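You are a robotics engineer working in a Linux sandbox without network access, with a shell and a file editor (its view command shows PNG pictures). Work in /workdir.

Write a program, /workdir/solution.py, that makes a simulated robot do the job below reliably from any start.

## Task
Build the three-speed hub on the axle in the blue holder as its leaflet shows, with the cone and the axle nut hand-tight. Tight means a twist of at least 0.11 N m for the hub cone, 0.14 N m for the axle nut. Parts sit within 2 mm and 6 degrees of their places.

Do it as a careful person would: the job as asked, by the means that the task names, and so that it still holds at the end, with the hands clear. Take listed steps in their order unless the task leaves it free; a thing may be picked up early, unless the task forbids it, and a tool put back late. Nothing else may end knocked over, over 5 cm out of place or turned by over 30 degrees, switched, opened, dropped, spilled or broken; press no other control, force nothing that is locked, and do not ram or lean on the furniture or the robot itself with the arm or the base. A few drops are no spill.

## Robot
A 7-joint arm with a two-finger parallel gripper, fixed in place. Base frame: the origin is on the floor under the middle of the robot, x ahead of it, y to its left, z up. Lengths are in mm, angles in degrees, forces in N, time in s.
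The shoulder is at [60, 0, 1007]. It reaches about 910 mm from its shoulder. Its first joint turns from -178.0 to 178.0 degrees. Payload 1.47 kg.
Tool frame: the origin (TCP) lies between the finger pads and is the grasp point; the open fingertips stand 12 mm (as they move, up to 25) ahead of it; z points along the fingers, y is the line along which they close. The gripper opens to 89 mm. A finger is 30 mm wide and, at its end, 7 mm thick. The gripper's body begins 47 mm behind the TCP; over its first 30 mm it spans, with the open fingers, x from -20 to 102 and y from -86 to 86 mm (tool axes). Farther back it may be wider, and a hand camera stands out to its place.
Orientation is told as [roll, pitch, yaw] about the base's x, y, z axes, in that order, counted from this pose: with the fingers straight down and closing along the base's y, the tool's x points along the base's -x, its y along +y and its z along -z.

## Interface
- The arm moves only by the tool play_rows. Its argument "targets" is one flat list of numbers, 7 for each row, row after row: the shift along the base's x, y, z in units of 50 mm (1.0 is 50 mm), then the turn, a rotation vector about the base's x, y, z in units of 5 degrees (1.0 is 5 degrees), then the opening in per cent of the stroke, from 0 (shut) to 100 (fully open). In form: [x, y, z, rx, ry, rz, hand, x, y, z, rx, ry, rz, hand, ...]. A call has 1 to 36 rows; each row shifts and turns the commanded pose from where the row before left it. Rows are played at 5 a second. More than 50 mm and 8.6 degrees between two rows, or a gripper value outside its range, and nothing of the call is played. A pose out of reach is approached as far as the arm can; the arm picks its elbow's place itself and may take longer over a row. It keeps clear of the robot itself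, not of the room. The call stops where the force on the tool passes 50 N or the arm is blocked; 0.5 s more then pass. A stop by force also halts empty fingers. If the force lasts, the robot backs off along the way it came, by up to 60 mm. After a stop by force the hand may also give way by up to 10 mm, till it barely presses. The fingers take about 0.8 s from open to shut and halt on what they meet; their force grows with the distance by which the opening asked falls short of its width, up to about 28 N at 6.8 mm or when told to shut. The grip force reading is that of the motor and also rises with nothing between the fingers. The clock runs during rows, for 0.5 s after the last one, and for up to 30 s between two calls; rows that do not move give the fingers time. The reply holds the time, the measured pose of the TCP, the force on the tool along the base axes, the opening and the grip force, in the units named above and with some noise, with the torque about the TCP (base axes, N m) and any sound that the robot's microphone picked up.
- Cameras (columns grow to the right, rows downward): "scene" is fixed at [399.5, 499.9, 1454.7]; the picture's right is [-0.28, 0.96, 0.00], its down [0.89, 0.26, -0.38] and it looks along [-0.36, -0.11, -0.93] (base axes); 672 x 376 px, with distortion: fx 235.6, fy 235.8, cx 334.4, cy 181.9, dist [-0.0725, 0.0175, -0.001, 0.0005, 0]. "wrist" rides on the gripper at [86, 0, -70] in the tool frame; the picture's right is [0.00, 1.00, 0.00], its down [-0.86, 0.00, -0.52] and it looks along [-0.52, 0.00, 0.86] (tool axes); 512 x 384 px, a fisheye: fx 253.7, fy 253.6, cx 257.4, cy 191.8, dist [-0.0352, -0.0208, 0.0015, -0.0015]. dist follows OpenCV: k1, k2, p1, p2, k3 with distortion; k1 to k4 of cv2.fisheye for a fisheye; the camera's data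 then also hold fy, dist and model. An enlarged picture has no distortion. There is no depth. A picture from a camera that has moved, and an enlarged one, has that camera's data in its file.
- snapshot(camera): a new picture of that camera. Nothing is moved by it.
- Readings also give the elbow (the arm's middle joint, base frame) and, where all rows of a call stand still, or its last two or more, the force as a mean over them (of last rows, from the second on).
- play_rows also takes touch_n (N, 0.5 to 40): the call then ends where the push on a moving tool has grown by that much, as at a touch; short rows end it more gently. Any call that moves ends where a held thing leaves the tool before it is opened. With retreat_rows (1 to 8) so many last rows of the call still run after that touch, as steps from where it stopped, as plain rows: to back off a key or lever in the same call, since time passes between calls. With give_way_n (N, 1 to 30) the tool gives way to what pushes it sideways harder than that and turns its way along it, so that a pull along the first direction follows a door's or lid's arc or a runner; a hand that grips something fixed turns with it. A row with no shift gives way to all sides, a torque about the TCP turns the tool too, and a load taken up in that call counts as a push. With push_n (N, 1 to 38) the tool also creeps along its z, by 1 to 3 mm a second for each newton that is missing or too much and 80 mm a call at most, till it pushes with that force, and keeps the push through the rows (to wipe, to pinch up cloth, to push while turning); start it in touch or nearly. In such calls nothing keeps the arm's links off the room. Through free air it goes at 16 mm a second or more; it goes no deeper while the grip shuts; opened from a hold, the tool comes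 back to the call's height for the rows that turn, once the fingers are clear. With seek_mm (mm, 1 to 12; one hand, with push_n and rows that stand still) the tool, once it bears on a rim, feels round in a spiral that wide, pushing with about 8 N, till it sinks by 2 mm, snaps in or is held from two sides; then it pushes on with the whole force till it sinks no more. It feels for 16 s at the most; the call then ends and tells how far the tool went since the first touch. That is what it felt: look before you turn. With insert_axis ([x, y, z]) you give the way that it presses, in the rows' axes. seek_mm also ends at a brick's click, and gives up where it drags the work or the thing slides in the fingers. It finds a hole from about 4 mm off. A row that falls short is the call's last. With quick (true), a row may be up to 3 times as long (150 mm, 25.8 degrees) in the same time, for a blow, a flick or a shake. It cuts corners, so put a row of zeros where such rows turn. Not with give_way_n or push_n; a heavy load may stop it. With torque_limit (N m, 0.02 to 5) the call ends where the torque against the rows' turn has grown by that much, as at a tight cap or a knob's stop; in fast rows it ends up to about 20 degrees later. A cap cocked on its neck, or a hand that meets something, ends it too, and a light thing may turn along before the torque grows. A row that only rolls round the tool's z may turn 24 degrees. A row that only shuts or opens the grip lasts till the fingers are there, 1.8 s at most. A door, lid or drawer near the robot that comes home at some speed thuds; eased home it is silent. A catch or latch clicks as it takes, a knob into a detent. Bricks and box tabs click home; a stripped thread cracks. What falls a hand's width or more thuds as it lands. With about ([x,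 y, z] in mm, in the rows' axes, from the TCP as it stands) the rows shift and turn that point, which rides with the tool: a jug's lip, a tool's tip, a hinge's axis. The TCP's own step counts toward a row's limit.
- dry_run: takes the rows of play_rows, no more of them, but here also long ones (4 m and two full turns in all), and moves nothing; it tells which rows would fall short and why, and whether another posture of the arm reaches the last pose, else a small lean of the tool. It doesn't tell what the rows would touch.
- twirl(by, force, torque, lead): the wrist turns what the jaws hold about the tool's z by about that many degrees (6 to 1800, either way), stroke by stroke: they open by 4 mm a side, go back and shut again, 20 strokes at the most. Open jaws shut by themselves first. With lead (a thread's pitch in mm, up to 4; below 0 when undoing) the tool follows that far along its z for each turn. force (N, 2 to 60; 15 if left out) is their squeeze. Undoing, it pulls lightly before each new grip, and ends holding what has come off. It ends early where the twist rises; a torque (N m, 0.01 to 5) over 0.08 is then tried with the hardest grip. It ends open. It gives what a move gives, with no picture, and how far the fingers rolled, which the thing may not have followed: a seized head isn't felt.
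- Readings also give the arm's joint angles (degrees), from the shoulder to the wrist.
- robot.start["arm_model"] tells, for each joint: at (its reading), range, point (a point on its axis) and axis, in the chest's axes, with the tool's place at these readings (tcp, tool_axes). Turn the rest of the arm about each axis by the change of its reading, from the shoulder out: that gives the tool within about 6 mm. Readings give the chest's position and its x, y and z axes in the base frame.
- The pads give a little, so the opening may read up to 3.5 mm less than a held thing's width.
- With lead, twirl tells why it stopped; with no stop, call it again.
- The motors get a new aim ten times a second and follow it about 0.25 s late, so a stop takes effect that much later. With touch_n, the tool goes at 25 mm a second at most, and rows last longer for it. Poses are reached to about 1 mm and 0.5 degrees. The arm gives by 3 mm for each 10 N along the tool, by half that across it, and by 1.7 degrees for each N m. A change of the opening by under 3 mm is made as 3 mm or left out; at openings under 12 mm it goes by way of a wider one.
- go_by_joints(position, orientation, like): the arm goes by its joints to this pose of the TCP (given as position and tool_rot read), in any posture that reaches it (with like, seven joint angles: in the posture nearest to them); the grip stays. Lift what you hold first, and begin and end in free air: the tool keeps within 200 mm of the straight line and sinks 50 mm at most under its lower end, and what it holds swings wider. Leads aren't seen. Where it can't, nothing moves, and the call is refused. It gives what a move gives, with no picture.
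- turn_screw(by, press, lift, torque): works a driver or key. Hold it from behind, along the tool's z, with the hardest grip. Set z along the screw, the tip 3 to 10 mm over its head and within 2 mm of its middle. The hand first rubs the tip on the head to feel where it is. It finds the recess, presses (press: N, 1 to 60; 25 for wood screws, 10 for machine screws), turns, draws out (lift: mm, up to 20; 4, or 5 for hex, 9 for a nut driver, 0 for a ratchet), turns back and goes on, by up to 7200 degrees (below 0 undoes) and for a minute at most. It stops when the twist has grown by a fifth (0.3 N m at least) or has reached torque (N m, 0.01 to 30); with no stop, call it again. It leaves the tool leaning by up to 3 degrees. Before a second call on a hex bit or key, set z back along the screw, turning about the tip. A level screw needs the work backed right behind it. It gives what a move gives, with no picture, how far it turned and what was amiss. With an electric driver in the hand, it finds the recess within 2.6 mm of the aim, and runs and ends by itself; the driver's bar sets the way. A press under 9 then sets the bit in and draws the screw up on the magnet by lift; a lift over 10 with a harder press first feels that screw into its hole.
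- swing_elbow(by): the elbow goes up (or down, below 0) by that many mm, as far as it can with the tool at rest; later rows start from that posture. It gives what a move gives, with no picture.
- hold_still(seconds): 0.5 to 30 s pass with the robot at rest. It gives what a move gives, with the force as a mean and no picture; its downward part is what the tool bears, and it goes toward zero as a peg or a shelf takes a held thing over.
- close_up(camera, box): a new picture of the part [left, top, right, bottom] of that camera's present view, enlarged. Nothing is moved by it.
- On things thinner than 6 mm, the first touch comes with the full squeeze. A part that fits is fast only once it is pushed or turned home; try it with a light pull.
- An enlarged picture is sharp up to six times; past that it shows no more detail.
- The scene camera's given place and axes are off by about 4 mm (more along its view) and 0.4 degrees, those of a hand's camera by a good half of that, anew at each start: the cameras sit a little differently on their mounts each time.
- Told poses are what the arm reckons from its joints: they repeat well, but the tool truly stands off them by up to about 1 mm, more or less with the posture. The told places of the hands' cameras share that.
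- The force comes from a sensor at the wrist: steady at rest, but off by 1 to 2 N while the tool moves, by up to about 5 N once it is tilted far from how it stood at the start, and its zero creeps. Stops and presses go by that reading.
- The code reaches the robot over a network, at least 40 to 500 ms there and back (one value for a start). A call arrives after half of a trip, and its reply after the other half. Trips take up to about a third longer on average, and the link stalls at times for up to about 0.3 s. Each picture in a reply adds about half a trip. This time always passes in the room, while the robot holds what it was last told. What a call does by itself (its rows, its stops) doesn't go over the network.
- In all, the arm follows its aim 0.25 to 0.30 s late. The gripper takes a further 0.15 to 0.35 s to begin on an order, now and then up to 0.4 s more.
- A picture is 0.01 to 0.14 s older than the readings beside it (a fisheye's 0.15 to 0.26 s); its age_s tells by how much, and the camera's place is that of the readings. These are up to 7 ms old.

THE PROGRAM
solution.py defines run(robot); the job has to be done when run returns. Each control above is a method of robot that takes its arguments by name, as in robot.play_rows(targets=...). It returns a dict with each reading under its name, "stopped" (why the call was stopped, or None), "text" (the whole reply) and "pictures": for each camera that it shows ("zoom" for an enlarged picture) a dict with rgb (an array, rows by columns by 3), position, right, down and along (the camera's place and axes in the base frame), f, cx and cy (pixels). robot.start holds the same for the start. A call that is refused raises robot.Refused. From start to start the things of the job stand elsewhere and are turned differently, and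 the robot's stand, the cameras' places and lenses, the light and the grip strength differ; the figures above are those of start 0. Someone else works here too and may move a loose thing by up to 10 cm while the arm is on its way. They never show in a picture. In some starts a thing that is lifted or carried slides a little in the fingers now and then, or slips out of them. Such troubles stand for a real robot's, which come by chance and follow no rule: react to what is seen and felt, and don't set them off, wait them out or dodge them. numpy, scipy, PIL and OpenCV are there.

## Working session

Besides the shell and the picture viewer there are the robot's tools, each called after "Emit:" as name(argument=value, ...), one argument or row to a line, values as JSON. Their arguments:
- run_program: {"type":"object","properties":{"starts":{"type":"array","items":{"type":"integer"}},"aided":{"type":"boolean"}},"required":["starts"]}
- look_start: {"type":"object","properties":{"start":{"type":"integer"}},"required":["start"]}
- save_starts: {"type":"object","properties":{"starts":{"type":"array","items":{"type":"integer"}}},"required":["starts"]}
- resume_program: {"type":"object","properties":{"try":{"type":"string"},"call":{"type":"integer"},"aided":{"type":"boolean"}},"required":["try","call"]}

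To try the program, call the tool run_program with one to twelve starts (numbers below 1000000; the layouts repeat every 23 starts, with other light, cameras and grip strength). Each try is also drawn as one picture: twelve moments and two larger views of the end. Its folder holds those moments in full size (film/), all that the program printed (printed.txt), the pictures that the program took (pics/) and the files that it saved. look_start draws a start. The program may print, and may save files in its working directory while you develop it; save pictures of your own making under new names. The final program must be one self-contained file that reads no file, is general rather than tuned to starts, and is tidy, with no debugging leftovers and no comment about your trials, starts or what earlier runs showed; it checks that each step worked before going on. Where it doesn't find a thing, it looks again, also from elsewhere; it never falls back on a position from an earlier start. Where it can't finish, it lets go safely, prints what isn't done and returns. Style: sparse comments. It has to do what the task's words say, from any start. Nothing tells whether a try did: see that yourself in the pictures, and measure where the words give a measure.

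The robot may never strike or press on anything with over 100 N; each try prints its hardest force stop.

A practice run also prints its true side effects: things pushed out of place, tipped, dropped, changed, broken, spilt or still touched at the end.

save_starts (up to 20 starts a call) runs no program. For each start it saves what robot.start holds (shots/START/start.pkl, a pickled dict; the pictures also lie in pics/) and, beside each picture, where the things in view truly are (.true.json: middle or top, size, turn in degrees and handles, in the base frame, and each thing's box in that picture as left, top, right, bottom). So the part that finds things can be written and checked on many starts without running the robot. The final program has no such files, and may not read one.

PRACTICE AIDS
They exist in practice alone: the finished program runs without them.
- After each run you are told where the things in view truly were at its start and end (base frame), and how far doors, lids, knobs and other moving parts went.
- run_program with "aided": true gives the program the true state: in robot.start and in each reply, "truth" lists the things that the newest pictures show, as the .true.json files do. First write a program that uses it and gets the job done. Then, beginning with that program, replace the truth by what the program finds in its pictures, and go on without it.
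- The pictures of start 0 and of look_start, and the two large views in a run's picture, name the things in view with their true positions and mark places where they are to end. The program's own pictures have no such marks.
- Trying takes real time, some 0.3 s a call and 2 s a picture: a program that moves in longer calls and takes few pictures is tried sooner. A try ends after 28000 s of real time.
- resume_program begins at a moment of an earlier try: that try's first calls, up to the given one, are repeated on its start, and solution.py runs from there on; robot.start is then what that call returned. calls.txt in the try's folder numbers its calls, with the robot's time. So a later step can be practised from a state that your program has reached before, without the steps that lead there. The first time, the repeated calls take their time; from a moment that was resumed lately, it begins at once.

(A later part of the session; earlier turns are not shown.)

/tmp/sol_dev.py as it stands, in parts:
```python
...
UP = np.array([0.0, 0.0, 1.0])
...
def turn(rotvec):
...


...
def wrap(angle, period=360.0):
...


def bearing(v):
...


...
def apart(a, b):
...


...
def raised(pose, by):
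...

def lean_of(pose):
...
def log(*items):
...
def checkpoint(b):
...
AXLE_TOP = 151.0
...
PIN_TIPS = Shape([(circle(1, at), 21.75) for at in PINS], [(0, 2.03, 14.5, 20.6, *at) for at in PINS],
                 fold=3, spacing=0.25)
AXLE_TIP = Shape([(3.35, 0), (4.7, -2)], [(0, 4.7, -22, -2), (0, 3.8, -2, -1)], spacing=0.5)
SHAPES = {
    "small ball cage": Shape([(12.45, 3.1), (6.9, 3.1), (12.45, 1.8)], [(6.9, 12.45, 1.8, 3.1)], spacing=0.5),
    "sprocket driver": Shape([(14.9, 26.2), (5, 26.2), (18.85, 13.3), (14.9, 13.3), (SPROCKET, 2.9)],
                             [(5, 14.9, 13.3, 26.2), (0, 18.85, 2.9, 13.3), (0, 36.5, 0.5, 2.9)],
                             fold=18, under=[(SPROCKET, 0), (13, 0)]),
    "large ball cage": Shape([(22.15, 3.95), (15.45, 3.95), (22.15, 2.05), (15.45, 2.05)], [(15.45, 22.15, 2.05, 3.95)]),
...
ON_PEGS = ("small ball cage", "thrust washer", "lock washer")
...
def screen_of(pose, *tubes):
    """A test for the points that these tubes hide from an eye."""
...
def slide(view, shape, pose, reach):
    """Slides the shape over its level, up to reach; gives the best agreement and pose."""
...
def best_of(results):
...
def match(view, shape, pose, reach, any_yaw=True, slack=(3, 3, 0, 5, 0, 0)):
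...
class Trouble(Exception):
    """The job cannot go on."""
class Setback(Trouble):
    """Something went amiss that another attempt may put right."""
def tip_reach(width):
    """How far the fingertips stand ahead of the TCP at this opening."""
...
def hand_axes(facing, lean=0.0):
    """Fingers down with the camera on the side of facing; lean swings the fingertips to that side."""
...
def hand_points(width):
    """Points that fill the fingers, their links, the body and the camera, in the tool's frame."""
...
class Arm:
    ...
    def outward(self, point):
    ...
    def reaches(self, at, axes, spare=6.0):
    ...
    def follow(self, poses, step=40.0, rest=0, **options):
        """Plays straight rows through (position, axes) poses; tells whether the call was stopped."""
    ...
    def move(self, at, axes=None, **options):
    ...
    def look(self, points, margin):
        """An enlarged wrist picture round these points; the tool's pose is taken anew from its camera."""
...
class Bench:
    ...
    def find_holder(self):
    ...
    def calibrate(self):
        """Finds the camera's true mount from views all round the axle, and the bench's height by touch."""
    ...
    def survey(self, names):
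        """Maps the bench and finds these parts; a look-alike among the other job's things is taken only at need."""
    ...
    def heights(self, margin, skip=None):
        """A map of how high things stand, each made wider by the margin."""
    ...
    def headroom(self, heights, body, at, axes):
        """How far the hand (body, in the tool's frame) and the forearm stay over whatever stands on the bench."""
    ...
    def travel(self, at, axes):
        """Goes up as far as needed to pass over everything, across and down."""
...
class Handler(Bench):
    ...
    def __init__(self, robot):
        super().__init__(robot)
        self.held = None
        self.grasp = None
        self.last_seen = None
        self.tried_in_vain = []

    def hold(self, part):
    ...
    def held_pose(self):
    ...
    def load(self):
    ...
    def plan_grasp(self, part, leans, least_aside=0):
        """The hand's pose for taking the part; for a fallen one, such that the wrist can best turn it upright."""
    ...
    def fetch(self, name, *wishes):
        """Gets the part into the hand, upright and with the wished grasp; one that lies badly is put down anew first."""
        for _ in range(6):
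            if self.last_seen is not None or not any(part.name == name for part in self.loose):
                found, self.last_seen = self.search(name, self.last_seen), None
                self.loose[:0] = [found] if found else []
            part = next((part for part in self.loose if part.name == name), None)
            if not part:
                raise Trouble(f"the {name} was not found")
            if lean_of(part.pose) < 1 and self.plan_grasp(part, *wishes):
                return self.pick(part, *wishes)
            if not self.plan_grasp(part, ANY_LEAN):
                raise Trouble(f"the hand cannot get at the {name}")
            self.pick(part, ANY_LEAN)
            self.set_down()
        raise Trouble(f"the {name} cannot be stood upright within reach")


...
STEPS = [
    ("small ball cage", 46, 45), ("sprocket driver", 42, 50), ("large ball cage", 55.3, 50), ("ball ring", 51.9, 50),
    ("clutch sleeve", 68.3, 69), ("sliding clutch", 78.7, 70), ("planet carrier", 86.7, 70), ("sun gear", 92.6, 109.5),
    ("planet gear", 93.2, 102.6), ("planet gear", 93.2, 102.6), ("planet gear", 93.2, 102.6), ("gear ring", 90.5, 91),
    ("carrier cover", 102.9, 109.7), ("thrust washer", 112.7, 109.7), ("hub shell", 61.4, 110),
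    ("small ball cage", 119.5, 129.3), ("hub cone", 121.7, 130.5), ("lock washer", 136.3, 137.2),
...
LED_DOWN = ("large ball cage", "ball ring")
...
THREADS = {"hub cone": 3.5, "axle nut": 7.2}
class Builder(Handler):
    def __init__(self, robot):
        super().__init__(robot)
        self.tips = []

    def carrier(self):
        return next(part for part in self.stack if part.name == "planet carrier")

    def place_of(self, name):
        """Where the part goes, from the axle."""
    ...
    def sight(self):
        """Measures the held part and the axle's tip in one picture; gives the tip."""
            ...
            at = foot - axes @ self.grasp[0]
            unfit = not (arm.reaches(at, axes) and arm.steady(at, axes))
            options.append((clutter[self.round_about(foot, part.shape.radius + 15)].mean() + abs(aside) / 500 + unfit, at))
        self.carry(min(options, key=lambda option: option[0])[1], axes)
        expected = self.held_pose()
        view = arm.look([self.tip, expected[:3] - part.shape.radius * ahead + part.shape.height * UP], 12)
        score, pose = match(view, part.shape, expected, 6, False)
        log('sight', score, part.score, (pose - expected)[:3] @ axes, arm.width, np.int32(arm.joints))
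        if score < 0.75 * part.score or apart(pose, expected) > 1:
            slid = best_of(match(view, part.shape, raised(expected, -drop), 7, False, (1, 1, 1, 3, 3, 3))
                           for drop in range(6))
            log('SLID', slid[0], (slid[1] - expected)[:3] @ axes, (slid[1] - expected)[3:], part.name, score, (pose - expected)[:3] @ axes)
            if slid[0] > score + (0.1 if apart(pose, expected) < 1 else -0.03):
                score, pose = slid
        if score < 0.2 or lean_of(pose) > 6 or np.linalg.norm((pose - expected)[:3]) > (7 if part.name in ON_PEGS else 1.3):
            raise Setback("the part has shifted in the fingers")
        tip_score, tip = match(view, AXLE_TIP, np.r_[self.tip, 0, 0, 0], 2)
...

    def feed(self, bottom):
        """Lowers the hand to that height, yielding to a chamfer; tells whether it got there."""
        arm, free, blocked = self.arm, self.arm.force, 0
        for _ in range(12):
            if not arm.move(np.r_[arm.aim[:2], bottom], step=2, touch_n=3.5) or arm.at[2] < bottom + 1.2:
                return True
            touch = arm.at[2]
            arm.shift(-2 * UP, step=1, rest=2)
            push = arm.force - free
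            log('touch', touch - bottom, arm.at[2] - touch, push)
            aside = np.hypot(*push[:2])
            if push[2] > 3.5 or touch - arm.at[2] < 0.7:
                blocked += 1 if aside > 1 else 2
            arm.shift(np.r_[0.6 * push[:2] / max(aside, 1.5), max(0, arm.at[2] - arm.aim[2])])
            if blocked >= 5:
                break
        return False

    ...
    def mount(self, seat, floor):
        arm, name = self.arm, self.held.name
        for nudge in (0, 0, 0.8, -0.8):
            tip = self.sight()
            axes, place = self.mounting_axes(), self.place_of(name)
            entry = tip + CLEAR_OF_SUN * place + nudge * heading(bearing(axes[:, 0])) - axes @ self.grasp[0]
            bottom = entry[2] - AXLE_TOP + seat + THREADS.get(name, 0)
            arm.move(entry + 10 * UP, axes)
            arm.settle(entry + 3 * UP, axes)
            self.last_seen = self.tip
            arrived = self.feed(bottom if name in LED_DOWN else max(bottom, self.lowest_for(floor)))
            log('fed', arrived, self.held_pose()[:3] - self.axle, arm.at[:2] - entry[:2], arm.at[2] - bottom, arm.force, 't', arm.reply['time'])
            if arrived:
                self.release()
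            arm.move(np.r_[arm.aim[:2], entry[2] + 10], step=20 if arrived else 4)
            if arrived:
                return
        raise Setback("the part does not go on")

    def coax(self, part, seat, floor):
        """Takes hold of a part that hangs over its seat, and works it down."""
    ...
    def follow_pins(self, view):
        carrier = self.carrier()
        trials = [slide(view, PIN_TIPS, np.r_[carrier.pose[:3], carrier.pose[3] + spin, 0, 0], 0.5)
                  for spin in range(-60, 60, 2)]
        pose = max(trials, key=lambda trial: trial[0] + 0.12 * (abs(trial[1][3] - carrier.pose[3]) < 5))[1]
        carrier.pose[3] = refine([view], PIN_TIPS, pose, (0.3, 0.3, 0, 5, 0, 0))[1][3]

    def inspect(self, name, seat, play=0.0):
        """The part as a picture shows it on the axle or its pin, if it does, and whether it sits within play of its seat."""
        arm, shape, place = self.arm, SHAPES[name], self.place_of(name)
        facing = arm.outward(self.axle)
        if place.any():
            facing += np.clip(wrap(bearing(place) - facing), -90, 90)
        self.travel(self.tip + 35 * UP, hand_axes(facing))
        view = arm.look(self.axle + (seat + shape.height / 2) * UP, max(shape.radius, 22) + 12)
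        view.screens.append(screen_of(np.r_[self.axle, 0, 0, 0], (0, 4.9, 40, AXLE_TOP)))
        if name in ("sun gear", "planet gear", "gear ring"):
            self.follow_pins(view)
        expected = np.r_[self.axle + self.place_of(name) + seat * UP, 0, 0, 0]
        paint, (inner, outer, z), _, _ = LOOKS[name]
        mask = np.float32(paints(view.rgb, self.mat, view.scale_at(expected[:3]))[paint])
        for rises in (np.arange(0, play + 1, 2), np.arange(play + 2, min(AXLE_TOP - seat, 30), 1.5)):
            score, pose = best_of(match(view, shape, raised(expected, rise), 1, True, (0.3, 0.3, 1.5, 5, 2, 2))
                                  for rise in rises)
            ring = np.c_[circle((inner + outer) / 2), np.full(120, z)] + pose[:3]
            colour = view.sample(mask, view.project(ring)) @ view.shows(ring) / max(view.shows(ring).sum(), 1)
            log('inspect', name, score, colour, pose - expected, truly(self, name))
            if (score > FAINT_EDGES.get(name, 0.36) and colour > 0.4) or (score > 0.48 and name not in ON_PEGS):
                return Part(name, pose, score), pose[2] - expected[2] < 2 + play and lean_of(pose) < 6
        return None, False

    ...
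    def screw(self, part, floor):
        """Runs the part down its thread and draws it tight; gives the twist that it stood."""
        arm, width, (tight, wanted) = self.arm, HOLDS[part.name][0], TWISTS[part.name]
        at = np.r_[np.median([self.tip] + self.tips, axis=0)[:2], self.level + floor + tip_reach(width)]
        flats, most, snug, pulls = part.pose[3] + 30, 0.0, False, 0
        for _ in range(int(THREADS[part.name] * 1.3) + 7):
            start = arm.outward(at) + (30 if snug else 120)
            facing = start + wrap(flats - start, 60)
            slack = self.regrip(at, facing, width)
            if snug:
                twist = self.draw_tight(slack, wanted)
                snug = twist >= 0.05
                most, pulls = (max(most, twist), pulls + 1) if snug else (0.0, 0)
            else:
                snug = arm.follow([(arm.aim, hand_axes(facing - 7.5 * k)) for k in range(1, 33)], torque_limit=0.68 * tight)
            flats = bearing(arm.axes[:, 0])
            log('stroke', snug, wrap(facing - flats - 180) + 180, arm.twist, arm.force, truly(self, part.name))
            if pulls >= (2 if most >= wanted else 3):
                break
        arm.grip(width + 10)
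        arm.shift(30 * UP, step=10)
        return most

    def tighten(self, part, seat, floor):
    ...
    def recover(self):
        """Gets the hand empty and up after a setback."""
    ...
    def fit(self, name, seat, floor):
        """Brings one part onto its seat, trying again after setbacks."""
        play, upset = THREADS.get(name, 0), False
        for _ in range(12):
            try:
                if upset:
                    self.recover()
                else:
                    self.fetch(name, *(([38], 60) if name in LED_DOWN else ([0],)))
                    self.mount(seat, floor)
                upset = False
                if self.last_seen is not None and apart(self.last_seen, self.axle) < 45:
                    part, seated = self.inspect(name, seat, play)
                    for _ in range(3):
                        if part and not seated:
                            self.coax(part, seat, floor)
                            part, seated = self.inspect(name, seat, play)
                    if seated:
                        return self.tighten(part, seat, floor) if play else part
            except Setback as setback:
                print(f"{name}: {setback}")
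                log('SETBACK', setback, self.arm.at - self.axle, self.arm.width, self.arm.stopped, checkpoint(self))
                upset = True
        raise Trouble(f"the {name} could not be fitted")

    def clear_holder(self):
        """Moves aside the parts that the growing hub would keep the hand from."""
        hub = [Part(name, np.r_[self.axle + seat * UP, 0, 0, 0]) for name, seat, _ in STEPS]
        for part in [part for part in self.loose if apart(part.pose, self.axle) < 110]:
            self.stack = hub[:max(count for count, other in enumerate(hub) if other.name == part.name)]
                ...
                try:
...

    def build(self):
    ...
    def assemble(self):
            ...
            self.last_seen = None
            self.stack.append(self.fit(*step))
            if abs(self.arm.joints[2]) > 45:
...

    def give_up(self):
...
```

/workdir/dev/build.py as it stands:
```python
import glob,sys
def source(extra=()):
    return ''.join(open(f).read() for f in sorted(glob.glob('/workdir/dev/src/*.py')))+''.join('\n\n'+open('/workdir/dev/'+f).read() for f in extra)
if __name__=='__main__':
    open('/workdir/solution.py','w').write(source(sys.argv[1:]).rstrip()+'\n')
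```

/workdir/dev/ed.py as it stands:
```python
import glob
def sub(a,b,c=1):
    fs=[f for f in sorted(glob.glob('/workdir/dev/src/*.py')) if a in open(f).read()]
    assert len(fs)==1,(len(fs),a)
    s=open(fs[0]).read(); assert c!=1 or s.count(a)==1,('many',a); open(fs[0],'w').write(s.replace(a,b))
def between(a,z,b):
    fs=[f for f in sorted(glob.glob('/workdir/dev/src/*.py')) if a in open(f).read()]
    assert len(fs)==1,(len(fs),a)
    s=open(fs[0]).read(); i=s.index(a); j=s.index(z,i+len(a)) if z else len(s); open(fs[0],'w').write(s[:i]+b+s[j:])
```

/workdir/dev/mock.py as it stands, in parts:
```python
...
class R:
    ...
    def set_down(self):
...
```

```bash
cd /workdir/dev; grep -E "^(cal|mount)" ../runs/036_start44/log.txt | cut -c1-120;  grep -E "^shut" ../runs/036_start44/log.txt | sed -E 's/.*\] [0-9.]+ (\[.*\]).*/\1/' | tr '\n' ' '; echo; grep -E "^inspect" ../runs/036_start44/log.txt | cut -c9-62;  grep -E "^(regrip|stroke)" ../runs/036_start44/log.txt | cut -c1-90 | head -12
```

```text
cal 0.71 [583.98 -183.24 739.41 -45.04 -0.14 -0.16]
cal 0.61 [585.07 -179.55 739.48 -45.07 0.10 0.04]
cal 0.69 [581.05 -177.97 739.34 -45.13 0.26 0.24]
cal 0.73 [579.46 -181.09 738.25 -45.12 -0.04 0.25]
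cal 0.59 [583.57 -177.68 739.69 -44.97 0.16 0.09]
mount [3.13 0.57 -0.57 0.02 -0.22 0.55] [582.38 -180.21 739.90 -45.70 0.20 0.07] [0.53 0.69 0.68 0.47 0.65]
[0.54 0.37 22.66] [-0.10 0.47 38.15] [-15.06 0.19 24.27] [-14.92 0.32 23.88] [-13.89 0.19 22.99] [-12.47 0.41 28.22] [0.14 0.47 25.59] [-0.03 0.42 26.30] [0.09 0.35 25.68] [-13.55 0.31 23.12] [-0.22 0.50 22.55] [-0.33 0.39 25.51] [0.48 0.42 27.25] [-0.71 0.36 27.85] [-0.26 0.29 28.01] [-0.70 0.01 24.05] [0.47 0.35 28.55] [0.44 0.27 28.92] [0.41 0.35 22.13] [-0.20 0.28 82.84] [0.05 0.75 83.25] [0.08 0.29 22.54] [-0.59 0.42 29.84] [-0.60 0.39 21.85] [-0.26 0.30 26.76] [-0.79 0.28 25.66] 
small ball cage 0.78 0.77 [0.44 -0.31 0.50 0.00 0.94 0
sprocket driver 0.59 1.00 [0.86 -0.46 0.36 10.99 0.14 
large ball cage 0.58 0.68 [0.33 -1.08 0.68 0.00 0.22 0
ball ring 0.59 1.00 [0.46 -1.49 0.13 0.00 0.11 0.40] [
clutch sleeve 0.68 0.95 [0.19 -0.51 0.25 0.00 0.46 0.1
sliding clutch 0.56 1.00 [-0.52 -0.68 -0.11 71.26 1.28
planet carrier 0.57 0.99 [0.77 -0.98 0.62 29.17 0.14 0
sun gear 0.34 1.00 [-0.30 -0.78 0.04 0.97 -0.07 0.33] 
planet gear 0.34 1.00 [0.58 -0.83 0.64 -0.31 -0.35 0.8
planet gear 0.47 0.91 [0.22 -1.18 0.44 20.71 0.08 0.65
planet gear 0.40 1.00 [0.40 -1.30 0.67 14.44 1.76 -0.4
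gear ring 0.48 1.00 [0.96 -1.79 0.25 0.00 -0.20 0.20] 
carrier cover 0.61 0.93 [0.63 -1.39 0.70 28.33 0.24 0.
thrust washer 0.71 0.98 [0.21 -1.38 0.43 0.00 0.56 0.5
hub shell 0.49 0.96 [0.05 -1.29 0.16 0.00 0.15 -0.18] 
small ball cage 0.51 0.90 [-1.68 -0.83 -0.60 0.00 -1.5
hub cone 0.60 1.00 [0.39 -0.82 3.47 0.00 -1.02 -2.13] 
hub cone 0.54 1.00 [-0.10 -0.66 -0.09 0.00 -0.46 -1.90
lock washer 0.63 0.79 [0.31 -0.95 0.80 0.00 0.71 0.96]
axle nut 0.61 1.00 [-0.36 -0.92 6.19 10.84 0.48 1.42] 
axle nut 0.45 1.00 [0.15 -0.97 0.36 46.64 -0.13 -0.23]
regrip [0.52 -0.03 -0.47] 22.80 27.70 0.01 0.00 [2.20 0.00 0.80]
stroke False 240.00 0.02 [3.50 1.20 0.40] []
regrip [0.62 -0.13 0.43] 22.80 28.20 0.01 0.00 [2.30 -0.30 0.40]
stroke False 240.20 0.02 [2.50 2.20 0.40] []
regrip [0.42 0.37 0.63] 22.80 28.00 0.01 0.00 [2.40 0.20 0.40]
stroke False 239.90 0.02 [3.30 2.30 0.40] []
regrip [0.32 0.27 -0.57] 22.80 28.00 0.01 0.01 [1.30 -0.30 0.80]
stroke False 240.20 0.03 [1.80 2.10 0.70] []
regrip [0.52 -0.13 0.43] 22.80 27.90 0.01 0.03 [2.70 -0.10 0.40]
stroke True 104.60 -0.10 [0.80 1.20 0.50] []
regrip [0.42 0.77 0.03] 22.80 27.30 0.01 0.03 [0.40 2.30 0.90]
stroke True 19.60 0.20 [0.60 3.60 0.90] []
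```

```bash
cd /workdir/dev; for d in ../runs/0{1,2,3}*; do [ -f $d/log.txt ] && awk -v d=$(basename $d) '/^near/{n=$2" "$3} /^shut/{t=$NF} /slipped/{ match($0,/\[[^]]*\]/); print d, n, substr($0,RSTART,RLENGTH), t, $NF}' $d/log.txt; done
```

```text
027_start6 hub cone [-83.79 -78.01 125.20] 799.70 t=804.0
033_start27 large ball [-57.98 175.04 67.20] 190.00 t=194.3
033_start33 large ball [32.05 83.51 69.90] 191.80 t=196.2
036_start24 planet carrier [-112.89 44.91 58.20] 356.60 t=360.5
036_start38 sun gear [-150.92 70.91 42.80] 405.50 t=409.0
036_start44 large ball [-79.58 70.21 56.50] 151.10 t=159.3
036_start44 clutch sleeve [49.52 118.71 45.70] 285.70 t=288.7
036_start44 hub shell [-109.58 -1.79 100.00] 675.50 t=679.1
```

```bash
cd /workdir/dev; cat > /tmp/e1.py <<'EOF'
import sys; sys.path.insert(0,'/workdir/dev')
from ed import *
sub('''        self.tips = []

    def carrier''','''        self.tips = []
        self.setbacks = 0

    def carrier''')
between('''        if score < 0.75 * part.score or apart(pose, expected) > 1:''','''    def feed(''','''        leeway = 1 + 0.5 * self.setbacks
        astray = apart(pose, expected) > leeway
        if astray or score < 0.75 * part.score:
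            slid = best_of(match(view, part.shape, raised(expected, -drop), 7, False, (1, 1, 1, 3, 3, 3))
                           for drop in range(6))
            log('SLID', slid[0], (slid[1] - expected)[:3] @ axes, (slid[1] - expected)[3:], part.name, score, (pose - expected)[:3] @ axes)
            if slid[0] > score + (-0.03 if astray else 0.1):
                score, pose = slid
        shift = np.linalg.norm((pose - expected)[:3])
        if score < 0.2 or lean_of(pose) > 6 or shift > (7 if part.name in ON_PEGS else leeway + 0.3):
            raise Setback("the part has shifted in the fingers")
        part.pose, part.score = pose, score
        self.hold(part)
        score, tip = match(view, AXLE_TIP, np.r_[self.tip, 0, 0, 0], 2.5)
        log('tip', score, tip[:2] - self.tip[:2])
        if score < 0.4:
            return self.tip
        self.tips = (self.tips or [self.axle[:2]]) + [tip[:2]]
        self.axle = np.r_[np.median(self.tips, axis=0), self.level]
        return self.tip + np.clip(tip[:3] - self.tip, -0.3, 0.3)

''')
sub("np.r_[np.median([self.tip] + self.tips, axis=0)[:2], self.level + floor + tip_reach(width)]","self.axle + (floor + tip_reach(width)) * UP")
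sub("for nudge in (0, 0, 0.8, -0.8):","for nudge in (0, 0.8, -0.8):")
sub('''            if lean_of(part.pose) < 1 and self.plan_grasp(part, *wishes):
                return''','''            plan = lean_of(part.pose) < 1 and self.plan_grasp(part, *wishes)
            if plan and self.arm.reaches(*plan):
                return''')
between('''    def inspect(self, name, seat, play=0.0):''','''        expected = np.r_[self.axle + self.place_of''','''    def view_hub(self, name, seat):
        """A picture of the place where the part goes."""
        arm, shape, place = self.arm, SHAPES[name], self.place_of(name)
        facing = arm.outward(self.axle)
        if place.any():
            facing += np.clip(wrap(bearing(place) - facing), -90, 90)
        self.travel(self.tip + 35 * UP, hand_axes(facing))
        view = arm.look(self.axle + (seat + shape.height / 2) * UP, max(shape.radius, 22) + 12)
        view.screens.append(screen_of(np.r_[self.axle, 0, 0, 0], (0, 4.9, 40, AXLE_TOP)))
        return view

    def inspect(self, name, seat, play=0.0):
        """The part as seen on the axle or its pin, or None, and whether it sits within play of its seat."""
        view, shape = self.view_hub(name, seat), SHAPES[name]
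        if name in ("sun gear", "planet gear", "gear ring"):
            self.follow_pins(view)
''')
between('''        play, upset = THREADS.get(name, 0), False''','''    def clear_holder(''','''        play, upset, self.setbacks, self.last_seen = THREADS.get(name, 0), False, 0, None
        for _ in range(12):
            try:
                if upset:
                    self.recover()
                else:
                    self.fetch(name, *(([38], 60) if name in LED_DOWN else ([0],)))
                    self.mount(seat, floor)
                upset = False
                if self.last_seen is not None and apart(self.last_seen, self.axle) < 45:
                    part, seated = self.inspect(name, seat, play)
                    for _ in range(3):
                        if part and not seated:
                            self.coax(part, seat, floor)
                            part, seated = self.inspect(name, seat, play)
                    if seated:
                        return self.tighten(part, seat, floor) if play else part
                elif name in ("planet gear", "carrier cover"):
                    self.follow_pins(self.view_hub(name, seat))
            except Setback as setback:
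                print(f"{name}: {setback}")
                log('SETBACK', setback, self.arm.at - self.axle, self.arm.width, self.arm.stopped, checkpoint(self))
                upset, self.setbacks = True, self.setbacks + 1
        raise Trouble(f"the {name} could not be fitted")

''')
sub('''            self.last_seen = None
            self.stack.append''','''            self.stack.append''')
sub("trials = [slide(view, PIN_TIPS, np.r_[carrier.pose[:3], carrier.pose[3] + spin, 0, 0], 0.5)","trials = [slide(view, PIN_TIPS, np.r_[carrier.pose[:3], carrier.pose[3] + spin, 0, 0], 0.5)")
EOF
python3 /tmp/e1.py; cat t_coax.py; cat t_one.py; cat mock.py | head -60
```

```text
def run(robot):
    b = restore(robot); arm = b.arm
    arm.aim, arm.aim_axes, arm.opening = arm.at.copy(), arm.axes.copy(), arm.width
    step = STEPS[len(b.stack)]
    part, seated = b.inspect(*step[:2])
    b.coax(part, *step[1:])
    print(b.inspect(*step[:2])[1])
def run(robot):
    b = restore(robot)
    try:
        b.recover()
        b.fit(*STEPS[len(b.stack)]); print('done')
    except Trouble as t: print('Stopped', t)
"""Offline smoke test: ideal arm, perception stubbed. python3 mock.py RUN [odd]"""
from lib import *
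import sol_dev as S, os
os.chdir('/tmp')
r=sys.argv[1]; n=int(rundir(r).split('start')[-1]); st=pickle.load(open(f'/workdir/shots/{n%23}/start.pkl','rb')); Z=zooms(r)
class R:
    class Refused(Exception): pass
    def __init__(s):
        s.start=st; s.at=np.array(st['position'],float); s.ax=hand_axes(180); s.w=88.; s.t=0; s.calls=0; s.tw=0; s.b=None; s.low=99
        v=View(st['pictures']['wrist']); s.cp=(v.eye-s.at)@s.ax; s.cf=s.ax.T@v.axes; s.pic=load(Z[8])
    def rep(s,stop=None):
        s.calls+=1
        return {'position':s.at.tolist(),'tool_rot':Rotation.from_matrix(s.ax@hand_axes(180).T).as_euler('xyz',degrees=True),'force':[0,0,0],'ft_torque':[0,0,s.tw],'grip_width':s.w,'grip_force':0,'joint angles':[0]*7,'stopped':stop,'time':s.t}
    def play_rows(s,targets,**o):
        rows=np.reshape(targets,(-1,7)); assert len(rows)<=36 and np.isfinite(rows).all()
        for x in rows:
            assert np.linalg.norm(x[:3])<=1 and np.linalg.norm(x[3:6])<=1.72
            s.at=s.at+50*x[:3]; s.ax=turn(5*x[3:6])@s.ax; s.t+=.2; w=x[6]*.888
            if s.b and not s.b.arm.reaches(s.at,s.ax,0): print('unreachable',s.name,s.at,s.b.arm.stretch(s.at,s.ax),s.b.arm.wrist_angle(s.at,s.ax))
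        s.t+=.7; s.w=max(w,s.pw) if w<s.pw-8 else w; s.tw=(s.tw+.03)*(w<s.pw-8)
        return s.rep('torque' if 'torque_limit' in o else None)
    def close_up(s,camera,box):
        A=s.ax@s.cf; return {'pictures':{'zoom':dict(s.pic,position=s.at+s.ax@s.cp,right=A[:,0],down=A[:,1],along=A[:,2])}}
    def snapshot(s,camera): return st
rb=R(); rb.pw=0; b=Builder(rb); s,a=state(r); P=lambda p: p and Part(p[0],np.array(p[1]),p[2])
b.__dict__.update(s); b.fixtures=np.float32(b.fixtures); b.loose=[P(p) for p in b.loose]; b.stack=[]; rb.b=b; rb.name=''
real=S.match; S.match=lambda v,sh,p,*a:(0.7,np.array(p,float)); S.checkpoint=lambda b:0
pk=Handler.pick
def pick(self,part,*w): rb.pw=grip_width(part); rb.name=part.name; return pk(self,part,*w)
Handler.pick=pick
S.paints0=S.paints; S.paints=lambda *a:{k:np.ones_like(v) for k,v in S.paints0(*a).items()}
if len(sys.argv)>2:
    rng=np.random.default_rng(int(sys.argv[2]))
    for p in b.loose:
        if p.name in ON_PEGS or p.name in('large ball cage','hub shell'): continue
        p.pose=p.shape.centred(p.middle,turn((rng.choice([90,180]) if p.name=='hub cone' else 180 if not p.shape.reversible else 90 if p.shape.radius<12 else 20)*heading(rng.uniform(0,360)))); p.pose=raised(p.pose,b.level-p.hull[:,2].min())
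    sd=Handler.set_down
    def set_down(self):
        rb.part=self.held; t=lean_of(self.held.pose); l=np.degrees(np.arcsin(self.arm.axes[2,0])); sd(self); print(' ',rb.part.name,'tilt %.0f -> %.0f lean %.0f -> %.0f'%(t,lean_of(rb.part.pose),l,np.degrees(np.arcsin(self.arm.axes[2,0]))))
    def search(self,name,near):
        p=rb.part; t=lean_of(p.pose); t=min(t,180-t) if p.shape.reversible else t
        t2=0 if t<(78 if p.shape.radius>12 else 35 if name=='hub cone' else 55) else 90 if p.shape.radius<12 and t<115 else 180
        p.pose=p.shape.centred(p.middle,turn(t2*heading(bearing(p.pose[4:])))); p.pose=raised(p.pose,b.level-p.hull[:,2].min()); return p
    Handler.set_down=set_down; Handler.search=search
t0=time.time(); b.assemble(); print('ok',rb.calls,'calls',round(rb.t),'s sim',round(time.time()-t0),'s cpu')
```

```bash
cd /workdir/dev
cat > t_drop.py <<'EOF'
def run(robot):
    b = Builder(robot); arm = b.arm
    b.find_holder(); b.calibrate(); b.survey([s[0] for s in STEPS])
    rng = np.random.default_rng(int(abs(b.axle[0] * 100)))
    names = ["small ball cage", "thrust washer", "lock washer"] + list(rng.permutation(
        ["hub cone", "axle nut", "planet gear", "sun gear", "clutch sleeve", "carrier cover", "sliding clutch", "planet carrier"])[:5])
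    for name in names:
        b.last_seen, b.setbacks = None, 0
        high = 17 if name in ON_PEGS else rng.uniform(70, 150)
        try:
            log('STEP', name, high, checkpoint(b))
            dropped = False
            for attempt in range(6):
                try:
                    b.fetch(name, [0])
                    b.sight()
                    if dropped:
                        b.set_down(); print(name, int(high), 'ok', attempt); break
                    arm.move(arm.aim + (b.level + high - b.held_pose()[2]) * UP + 0, touch_n=3) if b.headroom(b.heights(10), np.vstack([hand_points(60), b.load()]), arm.aim + (b.level + high - b.held_pose()[2]) * UP, arm.aim_axes) > 3 else arm.shift(-100 * UP)
                    dropped = True
                    arm.held_width = 0; arm.opening = arm.width + 8
                    arm.follow([(arm.aim + 20 * UP, turn(rng.normal(0, 2, 3)) @ arm.aim_axes), (arm.aim + 40 * UP, arm.aim_axes)], step=8)
                    raise Setback("let go")
                except Setback as s:
                    log('SETBACK', s, arm.at - b.axle, arm.width, arm.stopped, checkpoint(b))
                    b.recover()
            else: print(name, 'FAILED')
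        except Trouble as t:
            print(name, int(high), 'TROUBLE', t); log('TROUBLE', t); b.give_up()
EOF
python3 build.py; python3 mock.py 036_start24 | tail -3; python3 build.py t_drop.py
```

```text
The hub cone stands a twist of 0.16 N m.
The axle nut stands a twist of 0.22 N m.
ok 340 calls 701 s sim 14 s cpu
```

Emit:
run_program(
  starts=[1,3,4,8,10,12],
)

```text
start 1: the program crashed; ended at 701 s after 291 calls; force stops 0; side effects: hub cover is still touched; picture: runs/037_start1/film.png
truly, at the start (base frame, mm): small ball cage middle [78.0, 549.0, 761.0], turned -39.0 degrees; sprocket driver middle [231.0, 378.0, 753.0], turned 40.0 degrees; large ball cage middle [51.0, 646.0, 743.0], turned 80.0 degrees; ball ring middle [235.0, 559.0, 747.0], turned -147.0 degrees; clutch sleeve middle [469.0, 485.0, 745.0], turned 87.0 degrees; sliding clutch middle [284.0, 655.0, 744.0], turned -100.0 degrees; planet carrier middle [254.0, 762.0, 751.0], turned -47.0 degrees; planet gear middle [412.0, 425.0, 744.0], turned 84.0 degrees; gear ring middle [371.0, 269.0, 746.0], turned -155.0 degrees; carrier cover middle [454.0, 366.0, 745.0], turned 34.0 degrees; thrust washer middle [149.0, 491.0, 760.0], turned -39.0 degrees; hub shell middle [596.0, 339.0, 774.0], turned 119.0 degrees; small ball cage middle [114.0, 520.0, 761.0], turned -39.0 degrees; lock washer middle [185.0, 462.0, 760.0], turned -39.0 degrees; hub cone middle [277.0, 432.0, 747.0], turned 125.0 degrees; axle nut middle [468.0, 212.0, 744.0], turned -163.0 degrees
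truly, at the end (base frame, mm): small ball cage middle [309.0, 327.0, 742.0], turned -165.0 degrees; sprocket driver middle [231.0, 378.0, 753.0], turned 40.0 degrees; large ball cage middle [51.0, 646.0, 743.0], turned 80.0 degrees; ball ring middle [235.0, 559.0, 747.0], turned -147.0 degrees; clutch sleeve middle [324.0, 449.0, 748.0], turned -37.0 degrees; sliding clutch middle [320.0, 421.0, 745.0], turned -122.0 degrees; planet carrier middle [254.0, 762.0, 751.0], turned -47.0 degrees; sun gear middle [357.0, 385.0, 744.0], turned 117.0 degrees; planet gear middle [426.0, 527.0, 744.0], turned 49.0 degrees; planet gear middle [482.0, 306.0, 744.0], turned -8.0 degrees; planet gear middle [412.0, 425.0, 744.0], turned 84.0 degrees; gear ring middle [371.0, 269.0, 746.0], turned -155.0 degrees; carrier cover middle [454.0, 366.0, 759.0], turned 34.0 degrees; thrust washer middle [501.0, 428.0, 741.0], turned 72.0 degrees; hub shell middle [596.0, 339.0, 774.0], turned 119.0 degrees; small ball cage middle [114.0, 520.0, 761.0], turned -39.0 degrees
small ball cage 17 ok 1
thrust washer 17 ok 1
lock washer FAILED
sliding clutch 94 TROUBLE the sliding clutch was not found
clutch sleeve 121 TROUBLE the hand cannot get at the clutch sleeve
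Traceback (most recent call last):
  File "solution.py", line 1764, in run
    b.sight()
    ~~~~~~~^^
  File "solution.py", line 1476, in sight
    arm, part, axes = self.arm, self.held, self.mounting_axes()
                                           ~~~~~~~~~~~~~~~~~~^^
  File "solution.py", line 1471, in mounting_axes
    facing += wrap(self.carrier().pose[3] - bearing(hand_axes(facing, lean) @ self.grasp[1][:, 0]), 120)
                   ~~~~~~~~~~~~^^
  File "solution.py", line 1453, in carrier
    return next(part for part in self.stack if part.name == "planet carrier")
StopIteration

start 3: the program crashed; ended at 612 s after 343 calls; force stops 0; side effects: hub cover is still touched; picture: runs/037_start3/film.png
truly, at the start (base frame, mm): small ball cage middle [442.0, 428.0, 761.0], turned -92.0 degrees; sprocket driver middle [560.0, 537.0, 753.0], turned -176.0 degrees; large ball cage middle [487.0, 217.0, 743.0], turned 39.0 degrees; ball ring middle [617.0, 320.0, 747.0], turned 108.0 degrees; clutch sleeve middle [548.0, 386.0, 745.0], turned 175.0 degrees; sliding clutch middle [702.0, 375.0, 744.0], turned -112.0 degrees; planet carrier middle [693.0, 453.0, 751.0], turned 1.0 degrees; sun gear middle [506.0, 383.0, 744.0], turned 22.0 degrees; planet gear middle [446.0, 26.0, 744.0], turned 152.0 degrees; planet gear middle [380.0, 240.0, 744.0], turned 3.0 degrees; gear ring middle [600.0, 58.0, 746.0], turned -39.0 degrees; carrier cover middle [695.0, 225.0, 745.0], turned -67.0 degrees; thrust washer middle [439.0, 336.0, 760.0], turned -92.0 degrees; hub shell middle [453.0, 100.0, 774.0], turned -25.0 degrees; small ball cage middle [440.0, 382.0, 761.0], turned -92.0 degrees; lock washer middle [437.0, 290.0, 760.0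], turned -92.0 degrees
truly, at the end (base frame, mm): sprocket driver middle [560.0, 537.0, 753.0], turned -176.0 degrees; large ball cage middle [487.0, 218.0, 743.0], turned 39.0 degrees; ball ring middle [617.0, 320.0, 747.0], turned 108.0 degrees; clutch sleeve middle [548.0, 386.0, 745.0], turned 175.0 degrees; sliding clutch middle [516.0, 155.0, 744.0], turned -70.0 degrees; planet carrier middle [454.0, -63.0, 751.0], turned -25.0 degrees; sun gear middle [506.0, 383.0, 744.0], turned 22.0 degrees; planet gear middle [380.0, 240.0, 744.0], turned 3.0 degrees; gear ring middle [600.0, 58.0, 746.0], turned -39.0 degrees; carrier cover middle [695.0, 225.0, 759.0], turned -67.0 degrees; thrust washer middle [528.0, 322.0, 741.0], turned -102.0 degrees; hub shell middle [406.0, 74.0, 774.0], turned -27.0 degrees; small ball cage middle [440.0, 382.0, 761.0], turned -92.0 degrees; hub cone middle [541.0, 171.0, 749.0], turned -91.0 degrees; axle nut middle [608.0, 419.0, 744.0], turned -113.0 degrees; hub leaflet middle [839.0, 185.0, 873.0], turned -90.0 degrees
small ball cage 17 ok 1
thrust washer 17 ok 2
lock washer FAILED
planet carrier 105 ok 1
hub cone 75 TROUBLE the hand cannot get at the hub cone
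sliding clutch 72 TROUBLE the hand cannot get at the sliding clutch
axle nut 123 ok 1
Traceback (most recent call last):
  File "solution.py", line 1764, in run
    b.sight()
    ~~~~~~~^^
  File "solution.py", line 1476, in sight
    arm, part, axes = self.arm, self.held, self.mounting_axes()
                                           ~~~~~~~~~~~~~~~~~~^^
  File "solution.py", line 1471, in mounting_axes
    facing += wrap(self.carrier().pose[3] - bearing(hand_axes(facing, lean) @ self.grasp[1][:, 0]), 120)
                   ~~~~~~~~~~~~^^
  File "solution.py", line 1453, in carrier
    return next(part for part in self.stack if part.name == "planet carrier")
StopIteration

start 4: the program crashed; ended at 282 s after 141 calls; force stops 0; side effects: hub cover is still touched; picture: runs/037_start4/film.png
truly, at the start (base frame, mm): small ball cage middle [45.0, 554.0, 761.0], turned -46.0 degrees; sprocket driver middle [239.0, 766.0, 753.0], turned 48.0 degrees; large ball cage middle [113.0, 720.0, 743.0], turned 104.0 degrees; ball ring middle [384.0, 352.0, 747.0], turned -158.0 degrees; clutch sleeve middle [323.0, 270.0, 745.0], turned -44.0 degrees; sliding clutch middle [231.0, 550.0, 744.0], turned -9.0 degrees; planet carrier middle [207.0, 654.0, 751.0], turned 53.0 degrees; sun gear middle [97.0, 655.0, 744.0], turned 72.0 degrees; planet gear middle [429.0, 525.0, 744.0], turned -112.0 degrees; planet gear middle [513.0, 209.0, 744.0], turned 151.0 degrees; planet gear middle [269.0, 583.0, 744.0], turned 78.0 degrees; gear ring middle [300.0, 420.0, 746.0], turned -175.0 degrees; carrier cover middle [682.0, 415.0, 745.0], turned -73.0 degrees; thrust washer middle [109.0, 488.0, 760.0], turned -46.0 degrees; hub shell middle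 [480.0, 429.0, 774.0], turned -85.0 degrees; small ball cage middle [77.0, 521.0, 761.0], turned -46.0 degrees
truly, at the end (base frame, mm): small ball cage middle [265.0, 327.0, 742.0], turned -96.0 degrees; sprocket driver middle [239.0, 766.0, 753.0], turned 48.0 degrees; large ball cage middle [113.0, 720.0, 743.0], turned 104.0 degrees; ball ring middle [384.0, 352.0, 747.0], turned -158.0 degrees; clutch sleeve middle [323.0, 270.0, 745.0], turned -44.0 degrees; sliding clutch middle [231.0, 550.0, 744.0], turned -9.0 degrees; planet carrier middle [207.0, 654.0, 751.0], turned 53.0 degrees; sun gear middle [97.0, 655.0, 744.0], turned 72.0 degrees; planet gear middle [429.0, 525.0, 744.0], turned -112.0 degrees; planet gear middle [513.0, 209.0, 744.0], turned 151.0 degrees; planet gear middle [269.0, 583.0, 744.0], turned 78.0 degrees; gear ring middle [300.0, 420.0, 746.0], turned -175.0 degrees; carrier cover middle [524.0, 317.0, 759.0], turned -82.0 degrees; thrust washer middle [322.0, 436.0, 750.0], turned -97.0 degrees; hub shell middle [480.0, 429.0, 774.0], turned -85.0 degrees; small ball cage middle [77.0, 521.0, 761.0], turned -46.0 degrees
small ball cage 17 ok 1
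thrust washer 17 TROUBLE the hand cannot get at the thrust washer
lock washer 17 TROUBLE the hand cannot get at the lock washer
Traceback (most recent call last):
  File "solution.py", line 1764, in run
    b.sight()
    ~~~~~~~^^
  File "solution.py", line 1476, in sight
    arm, part, axes = self.arm, self.held, self.mounting_axes()
                                           ~~~~~~~~~~~~~~~~~~^^
  File "solution.py", line 1471, in mounting_axes
    facing += wrap(self.carrier().pose[3] - bearing(hand_axes(facing, lean) @ self.grasp[1][:, 0]), 120)
                   ~~~~~~~~~~~~^^
  File "solution.py", line 1453, in carrier
    return next(part for part in self.stack if part.name == "planet carrier")
StopIteration

start 8: the program crashed; ended at 650 s after 331 calls; force stops 0; side effects: hub cover is still touched; picture: runs/037_start8/film.png
truly, at the start (base frame, mm): small ball cage middle [567.0, 42.0, 761.0], turned -134.0 degrees; sprocket driver middle [673.0, -35.0, 753.0], turned 176.0 degrees; large ball cage middle [361.0, -144.0, 743.0], turned -117.0 degrees; ball ring middle [626.0, -279.0, 747.0], turned 137.0 degrees; sliding clutch middle [704.0, 68.0, 744.0], turned 140.0 degrees; planet carrier middle [774.0, -103.0, 751.0], turned 136.0 degrees; planet gear middle [333.0, -392.0, 744.0], turned -141.0 degrees; planet gear middle [395.0, -227.0, 744.0], turned -142.0 degrees; planet gear middle [309.0, -323.0, 744.0], turned 35.0 degrees; gear ring middle [264.0, -373.0, 746.0], turned -104.0 degrees; carrier cover middle [445.0, -182.0, 745.0], turned -179.0 degrees; thrust washer middle [503.0, -24.0, 760.0], turned -134.0 degrees; hub shell middle [403.0, -426.0, 774.0], turned 13.0 degrees; small ball cage middle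 [535.0, 9.0, 761.0], turned -134.0 degrees; lock washer middle [471.0, -57.0, 760.0], turned -134.0 degrees; hub cone middle [437.0, -550.0, 747.0], turned 32.0 degrees
truly, at the end (base frame, mm): small ball cage middle [600.0, -124.0, 742.0], turned -140.0 degrees; sprocket driver middle [673.0, -35.0, 753.0], turned 176.0 degrees; large ball cage middle [361.0, -144.0, 743.0], turned -117.0 degrees; ball ring middle [626.0, -279.0, 747.0], turned 137.0 degrees; clutch sleeve middle [340.0, -271.0, 745.0], turned 132.0 degrees; sliding clutch middle [704.0, 68.0, 744.0], turned 140.0 degrees; planet carrier middle [774.0, -103.0, 751.0], turned 136.0 degrees; sun gear middle [541.0, -63.0, 744.0], turned 35.0 degrees; planet gear middle [333.0, -392.0, 744.0], turned -141.0 degrees; planet gear middle [395.0, -227.0, 744.0], turned -142.0 degrees; planet gear middle [309.0, -323.0, 744.0], turned 35.0 degrees; gear ring middle [264.0, -373.0, 746.0], turned -104.0 degrees; carrier cover middle [445.0, -182.0, 760.0], turned -179.0 degrees; hub shell middle [403.0, -426.0, 774.0], turned 13.0 degrees; small ball cage middle [535.0, 9.0, 761.0], turned -134.0 degrees; axle nut middle [397.0, -328.0, 744.0], turned 166.0 degrees
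small ball cage 17 ok 1
thrust washer FAILED
lock washer 17 ok 2
hub cone FAILED
clutch sleeve 88 ok 2
axle nut 99 ok 1
Traceback (most recent call last):
  File "solution.py", line 1764, in run
    b.sight()
    ~~~~~~~^^
  File "solution.py", line 1476, in sight
    arm, part, axes = self.arm, self.held, self.mounting_axes()
                                           ~~~~~~~~~~~~~~~~~~^^
  File "solution.py", line 1471, in mounting_axes
    facing += wrap(self.carrier().pose[3] - bearing(hand_axes(facing, lean) @ self.grasp[1][:, 0]), 120)
                   ~~~~~~~~~~~~^^
  File "solution.py", line 1453, in carrier
    return next(part for part in self.stack if part.name == "planet carrier")
StopIteration

start 10: the program crashed; ended at 510 s after 267 calls; force stops 0; side effects: hub planet2 is still touched; picture: runs/037_start10/film.png
truly, at the start (base frame, mm): small ball cage middle [616.0, 97.0, 761.0], turned -135.0 degrees; sprocket driver middle [672.0, -214.0, 753.0], turned 76.0 degrees; large ball cage middle [663.0, -31.0, 743.0], turned 26.0 degrees; ball ring middle [783.0, -37.0, 747.0], turned 42.0 degrees; sliding clutch middle [589.0, -323.0, 744.0], turned -98.0 degrees; planet carrier middle [742.0, 113.0, 751.0], turned 132.0 degrees; sun gear middle [483.0, -155.0, 744.0], turned 6.0 degrees; planet gear middle [208.0, -305.0, 744.0], turned -79.0 degrees; planet gear middle [469.0, -98.0, 744.0], turned 69.0 degrees; planet gear middle [523.0, -141.0, 744.0], turned -73.0 degrees; gear ring middle [422.0, -132.0, 746.0], turned -115.0 degrees; carrier cover middle [734.0, -131.0, 745.0], turned -26.0 degrees; thrust washer middle [551.0, 33.0, 760.0], turned -135.0 degrees; hub shell middle [383.0, -269.0, 774.0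], turned -146.0 degrees; small ball cage middle [584.0, 65.0, 761.0], turned -135.0 degrees; lock washer middle [518.0, 0.0, 760.0], turned -135.0 degrees
truly, at the end (base frame, mm): small ball cage middle [589.0, -65.0, 742.0], turned 149.0 degrees; sprocket driver middle [672.0, -214.0, 753.0], turned 76.0 degrees; large ball cage middle [663.0, -31.0, 743.0], turned 26.0 degrees; ball ring middle [783.0, -37.0, 747.0], turned 42.0 degrees; sliding clutch middle [589.0, -323.0, 744.0], turned -98.0 degrees; sun gear middle [657.0, -110.0, 747.0], turned -83.0 degrees; planet gear middle [208.0, -305.0, 744.0], turned -79.0 degrees; planet gear middle [526.0, -138.0, 759.0], turned -73.0 degrees; gear ring middle [422.0, -132.0, 746.0], turned -115.0 degrees; carrier cover middle [734.0, -131.0, 745.0], turned -26.0 degrees; thrust washer middle [651.0, -112.0, 741.0], turned 143.0 degrees; hub shell middle [383.0, -269.0, 774.0], turned -146.0 degrees; small ball cage middle [584.0, 65.0, 761.0], turned -135.0 degrees; lock washer middle [494.0, -183.0, 741.0], turned 169.0 degrees; hub cone middle [282.0, -280.0, 747.0], turned 159.0 degrees; axle nut middle [460.0, -365.0, 744.0], turned 55.0 degrees
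small ball cage 17 ok 1
thrust washer FAILED
lock washer FAILED
sun gear 114 ok 1
Traceback (most recent call last):
  File "solution.py", line 1764, in run
    b.sight()
    ~~~~~~~^^
  File "solution.py", line 1476, in sight
    arm, part, axes = self.arm, self.held, self.mounting_axes()
                                           ~~~~~~~~~~~~~~~~~~^^
  File "solution.py", line 1467, in mounting_axes
    facing = self.mounting_facing(name)
  File "solution.py", line 1463, in mounting_facing
    return facing + wrap(bearing(self.place_of(name)) - facing, 180) * (name == "planet gear")
                                 ~~~~~~~~~~~~~^^^^^^
  File "solution.py", line 1459, in place_of
    return turn([0, 0, self.carrier().pose[3]]) @ np.r_[PINS[sum(part.name == name for part in self.stack)], 0]
                       ~~~~~~~~~~~~^^
  File "solution.py", line 1453, in carrier
    return next(part for part in self.stack if part.name == "planet carrier")
StopIteration

start 12: the program ran to its end; ended at 581 s after 369 calls; force stops 0; side effects: none; picture: runs/037_start12/film.png
truly, at the start (base frame, mm): small ball cage middle [464.0, 547.0, 761.0], turned -87.0 degrees; sprocket driver middle [595.0, 429.0, 753.0], turned 107.0 degrees; large ball cage middle [696.0, 400.0, 743.0], turned -125.0 degrees; ball ring middle [712.0, 238.0, 747.0], turned 20.0 degrees; clutch sleeve middle [584.0, 204.0, 745.0], turned -131.0 degrees; sliding clutch middle [543.0, 130.0, 744.0], turned 20.0 degrees; planet carrier middle [523.0, 655.0, 751.0], turned -89.0 degrees; sun gear middle [719.0, 468.0, 744.0], turned 116.0 degrees; planet gear middle [450.0, 138.0, 744.0], turned 165.0 degrees; gear ring middle [513.0, 251.0, 746.0], turned -142.0 degrees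; carrier cover middle [547.0, 335.0, 745.0], turned -13.0 degrees; thrust washer middle [469.0, 455.0, 760.0], turned -87.0 degrees; hub shell middle [689.0, 38.0, 774.0], turned -82.0 degrees; small ball cage middle [466.0, 501.0, 761.0], turned -87.0 degrees; lock washer middle [472.0, 409.0, 760.0], turned -87.0 degrees; hub cone middle [825.0, -5.0, 747.0], turned -166.0 degrees
truly, at the end (base frame, mm): small ball cage middle [453.0, 325.0, 742.0], turned -97.0 degrees; sprocket driver middle [595.0, 429.0, 753.0], turned 107.0 degrees; large ball cage middle [696.0, 400.0, 743.0], turned -125.0 degrees; ball ring middle [712.0, 238.0, 747.0], turned 20.0 degrees; clutch sleeve middle [584.0, 204.0, 745.0], turned -131.0 degrees; sliding clutch middle [543.0, 130.0, 744.0], turned 20.0 degrees; planet carrier middle [523.0, 655.0, 751.0], turned -89.0 degrees; sun gear middle [719.0, 468.0, 744.0], turned 116.0 degrees; planet gear middle [716.0, 114.0, 744.0], turned -144.0 degrees; gear ring middle [513.0, 251.0, 746.0], turned -142.0 degrees; carrier cover middle [547.0, 335.0, 745.0], turned -13.0 degrees; thrust washer middle [630.0, 147.0, 741.0], turned -179.0 degrees; hub shell middle [689.0, 38.0, 774.0], turned -82.0 degrees; small ball cage middle [466.0, 501.0, 761.0], turned -87.0 degrees; hub cone middle [825.0, -5.0, 747.0], turned -166.0 degrees; axle nut middle [454.0, 69.0, 744.0], turned -20.0 degrees
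small ball cage 17 ok 1
thrust washer 17 ok 1
lock washer FAILED
carrier cover FAILED
sliding clutch FAILED
axle nut FAILED
hub cone FAILED
sun gear FAILED
```

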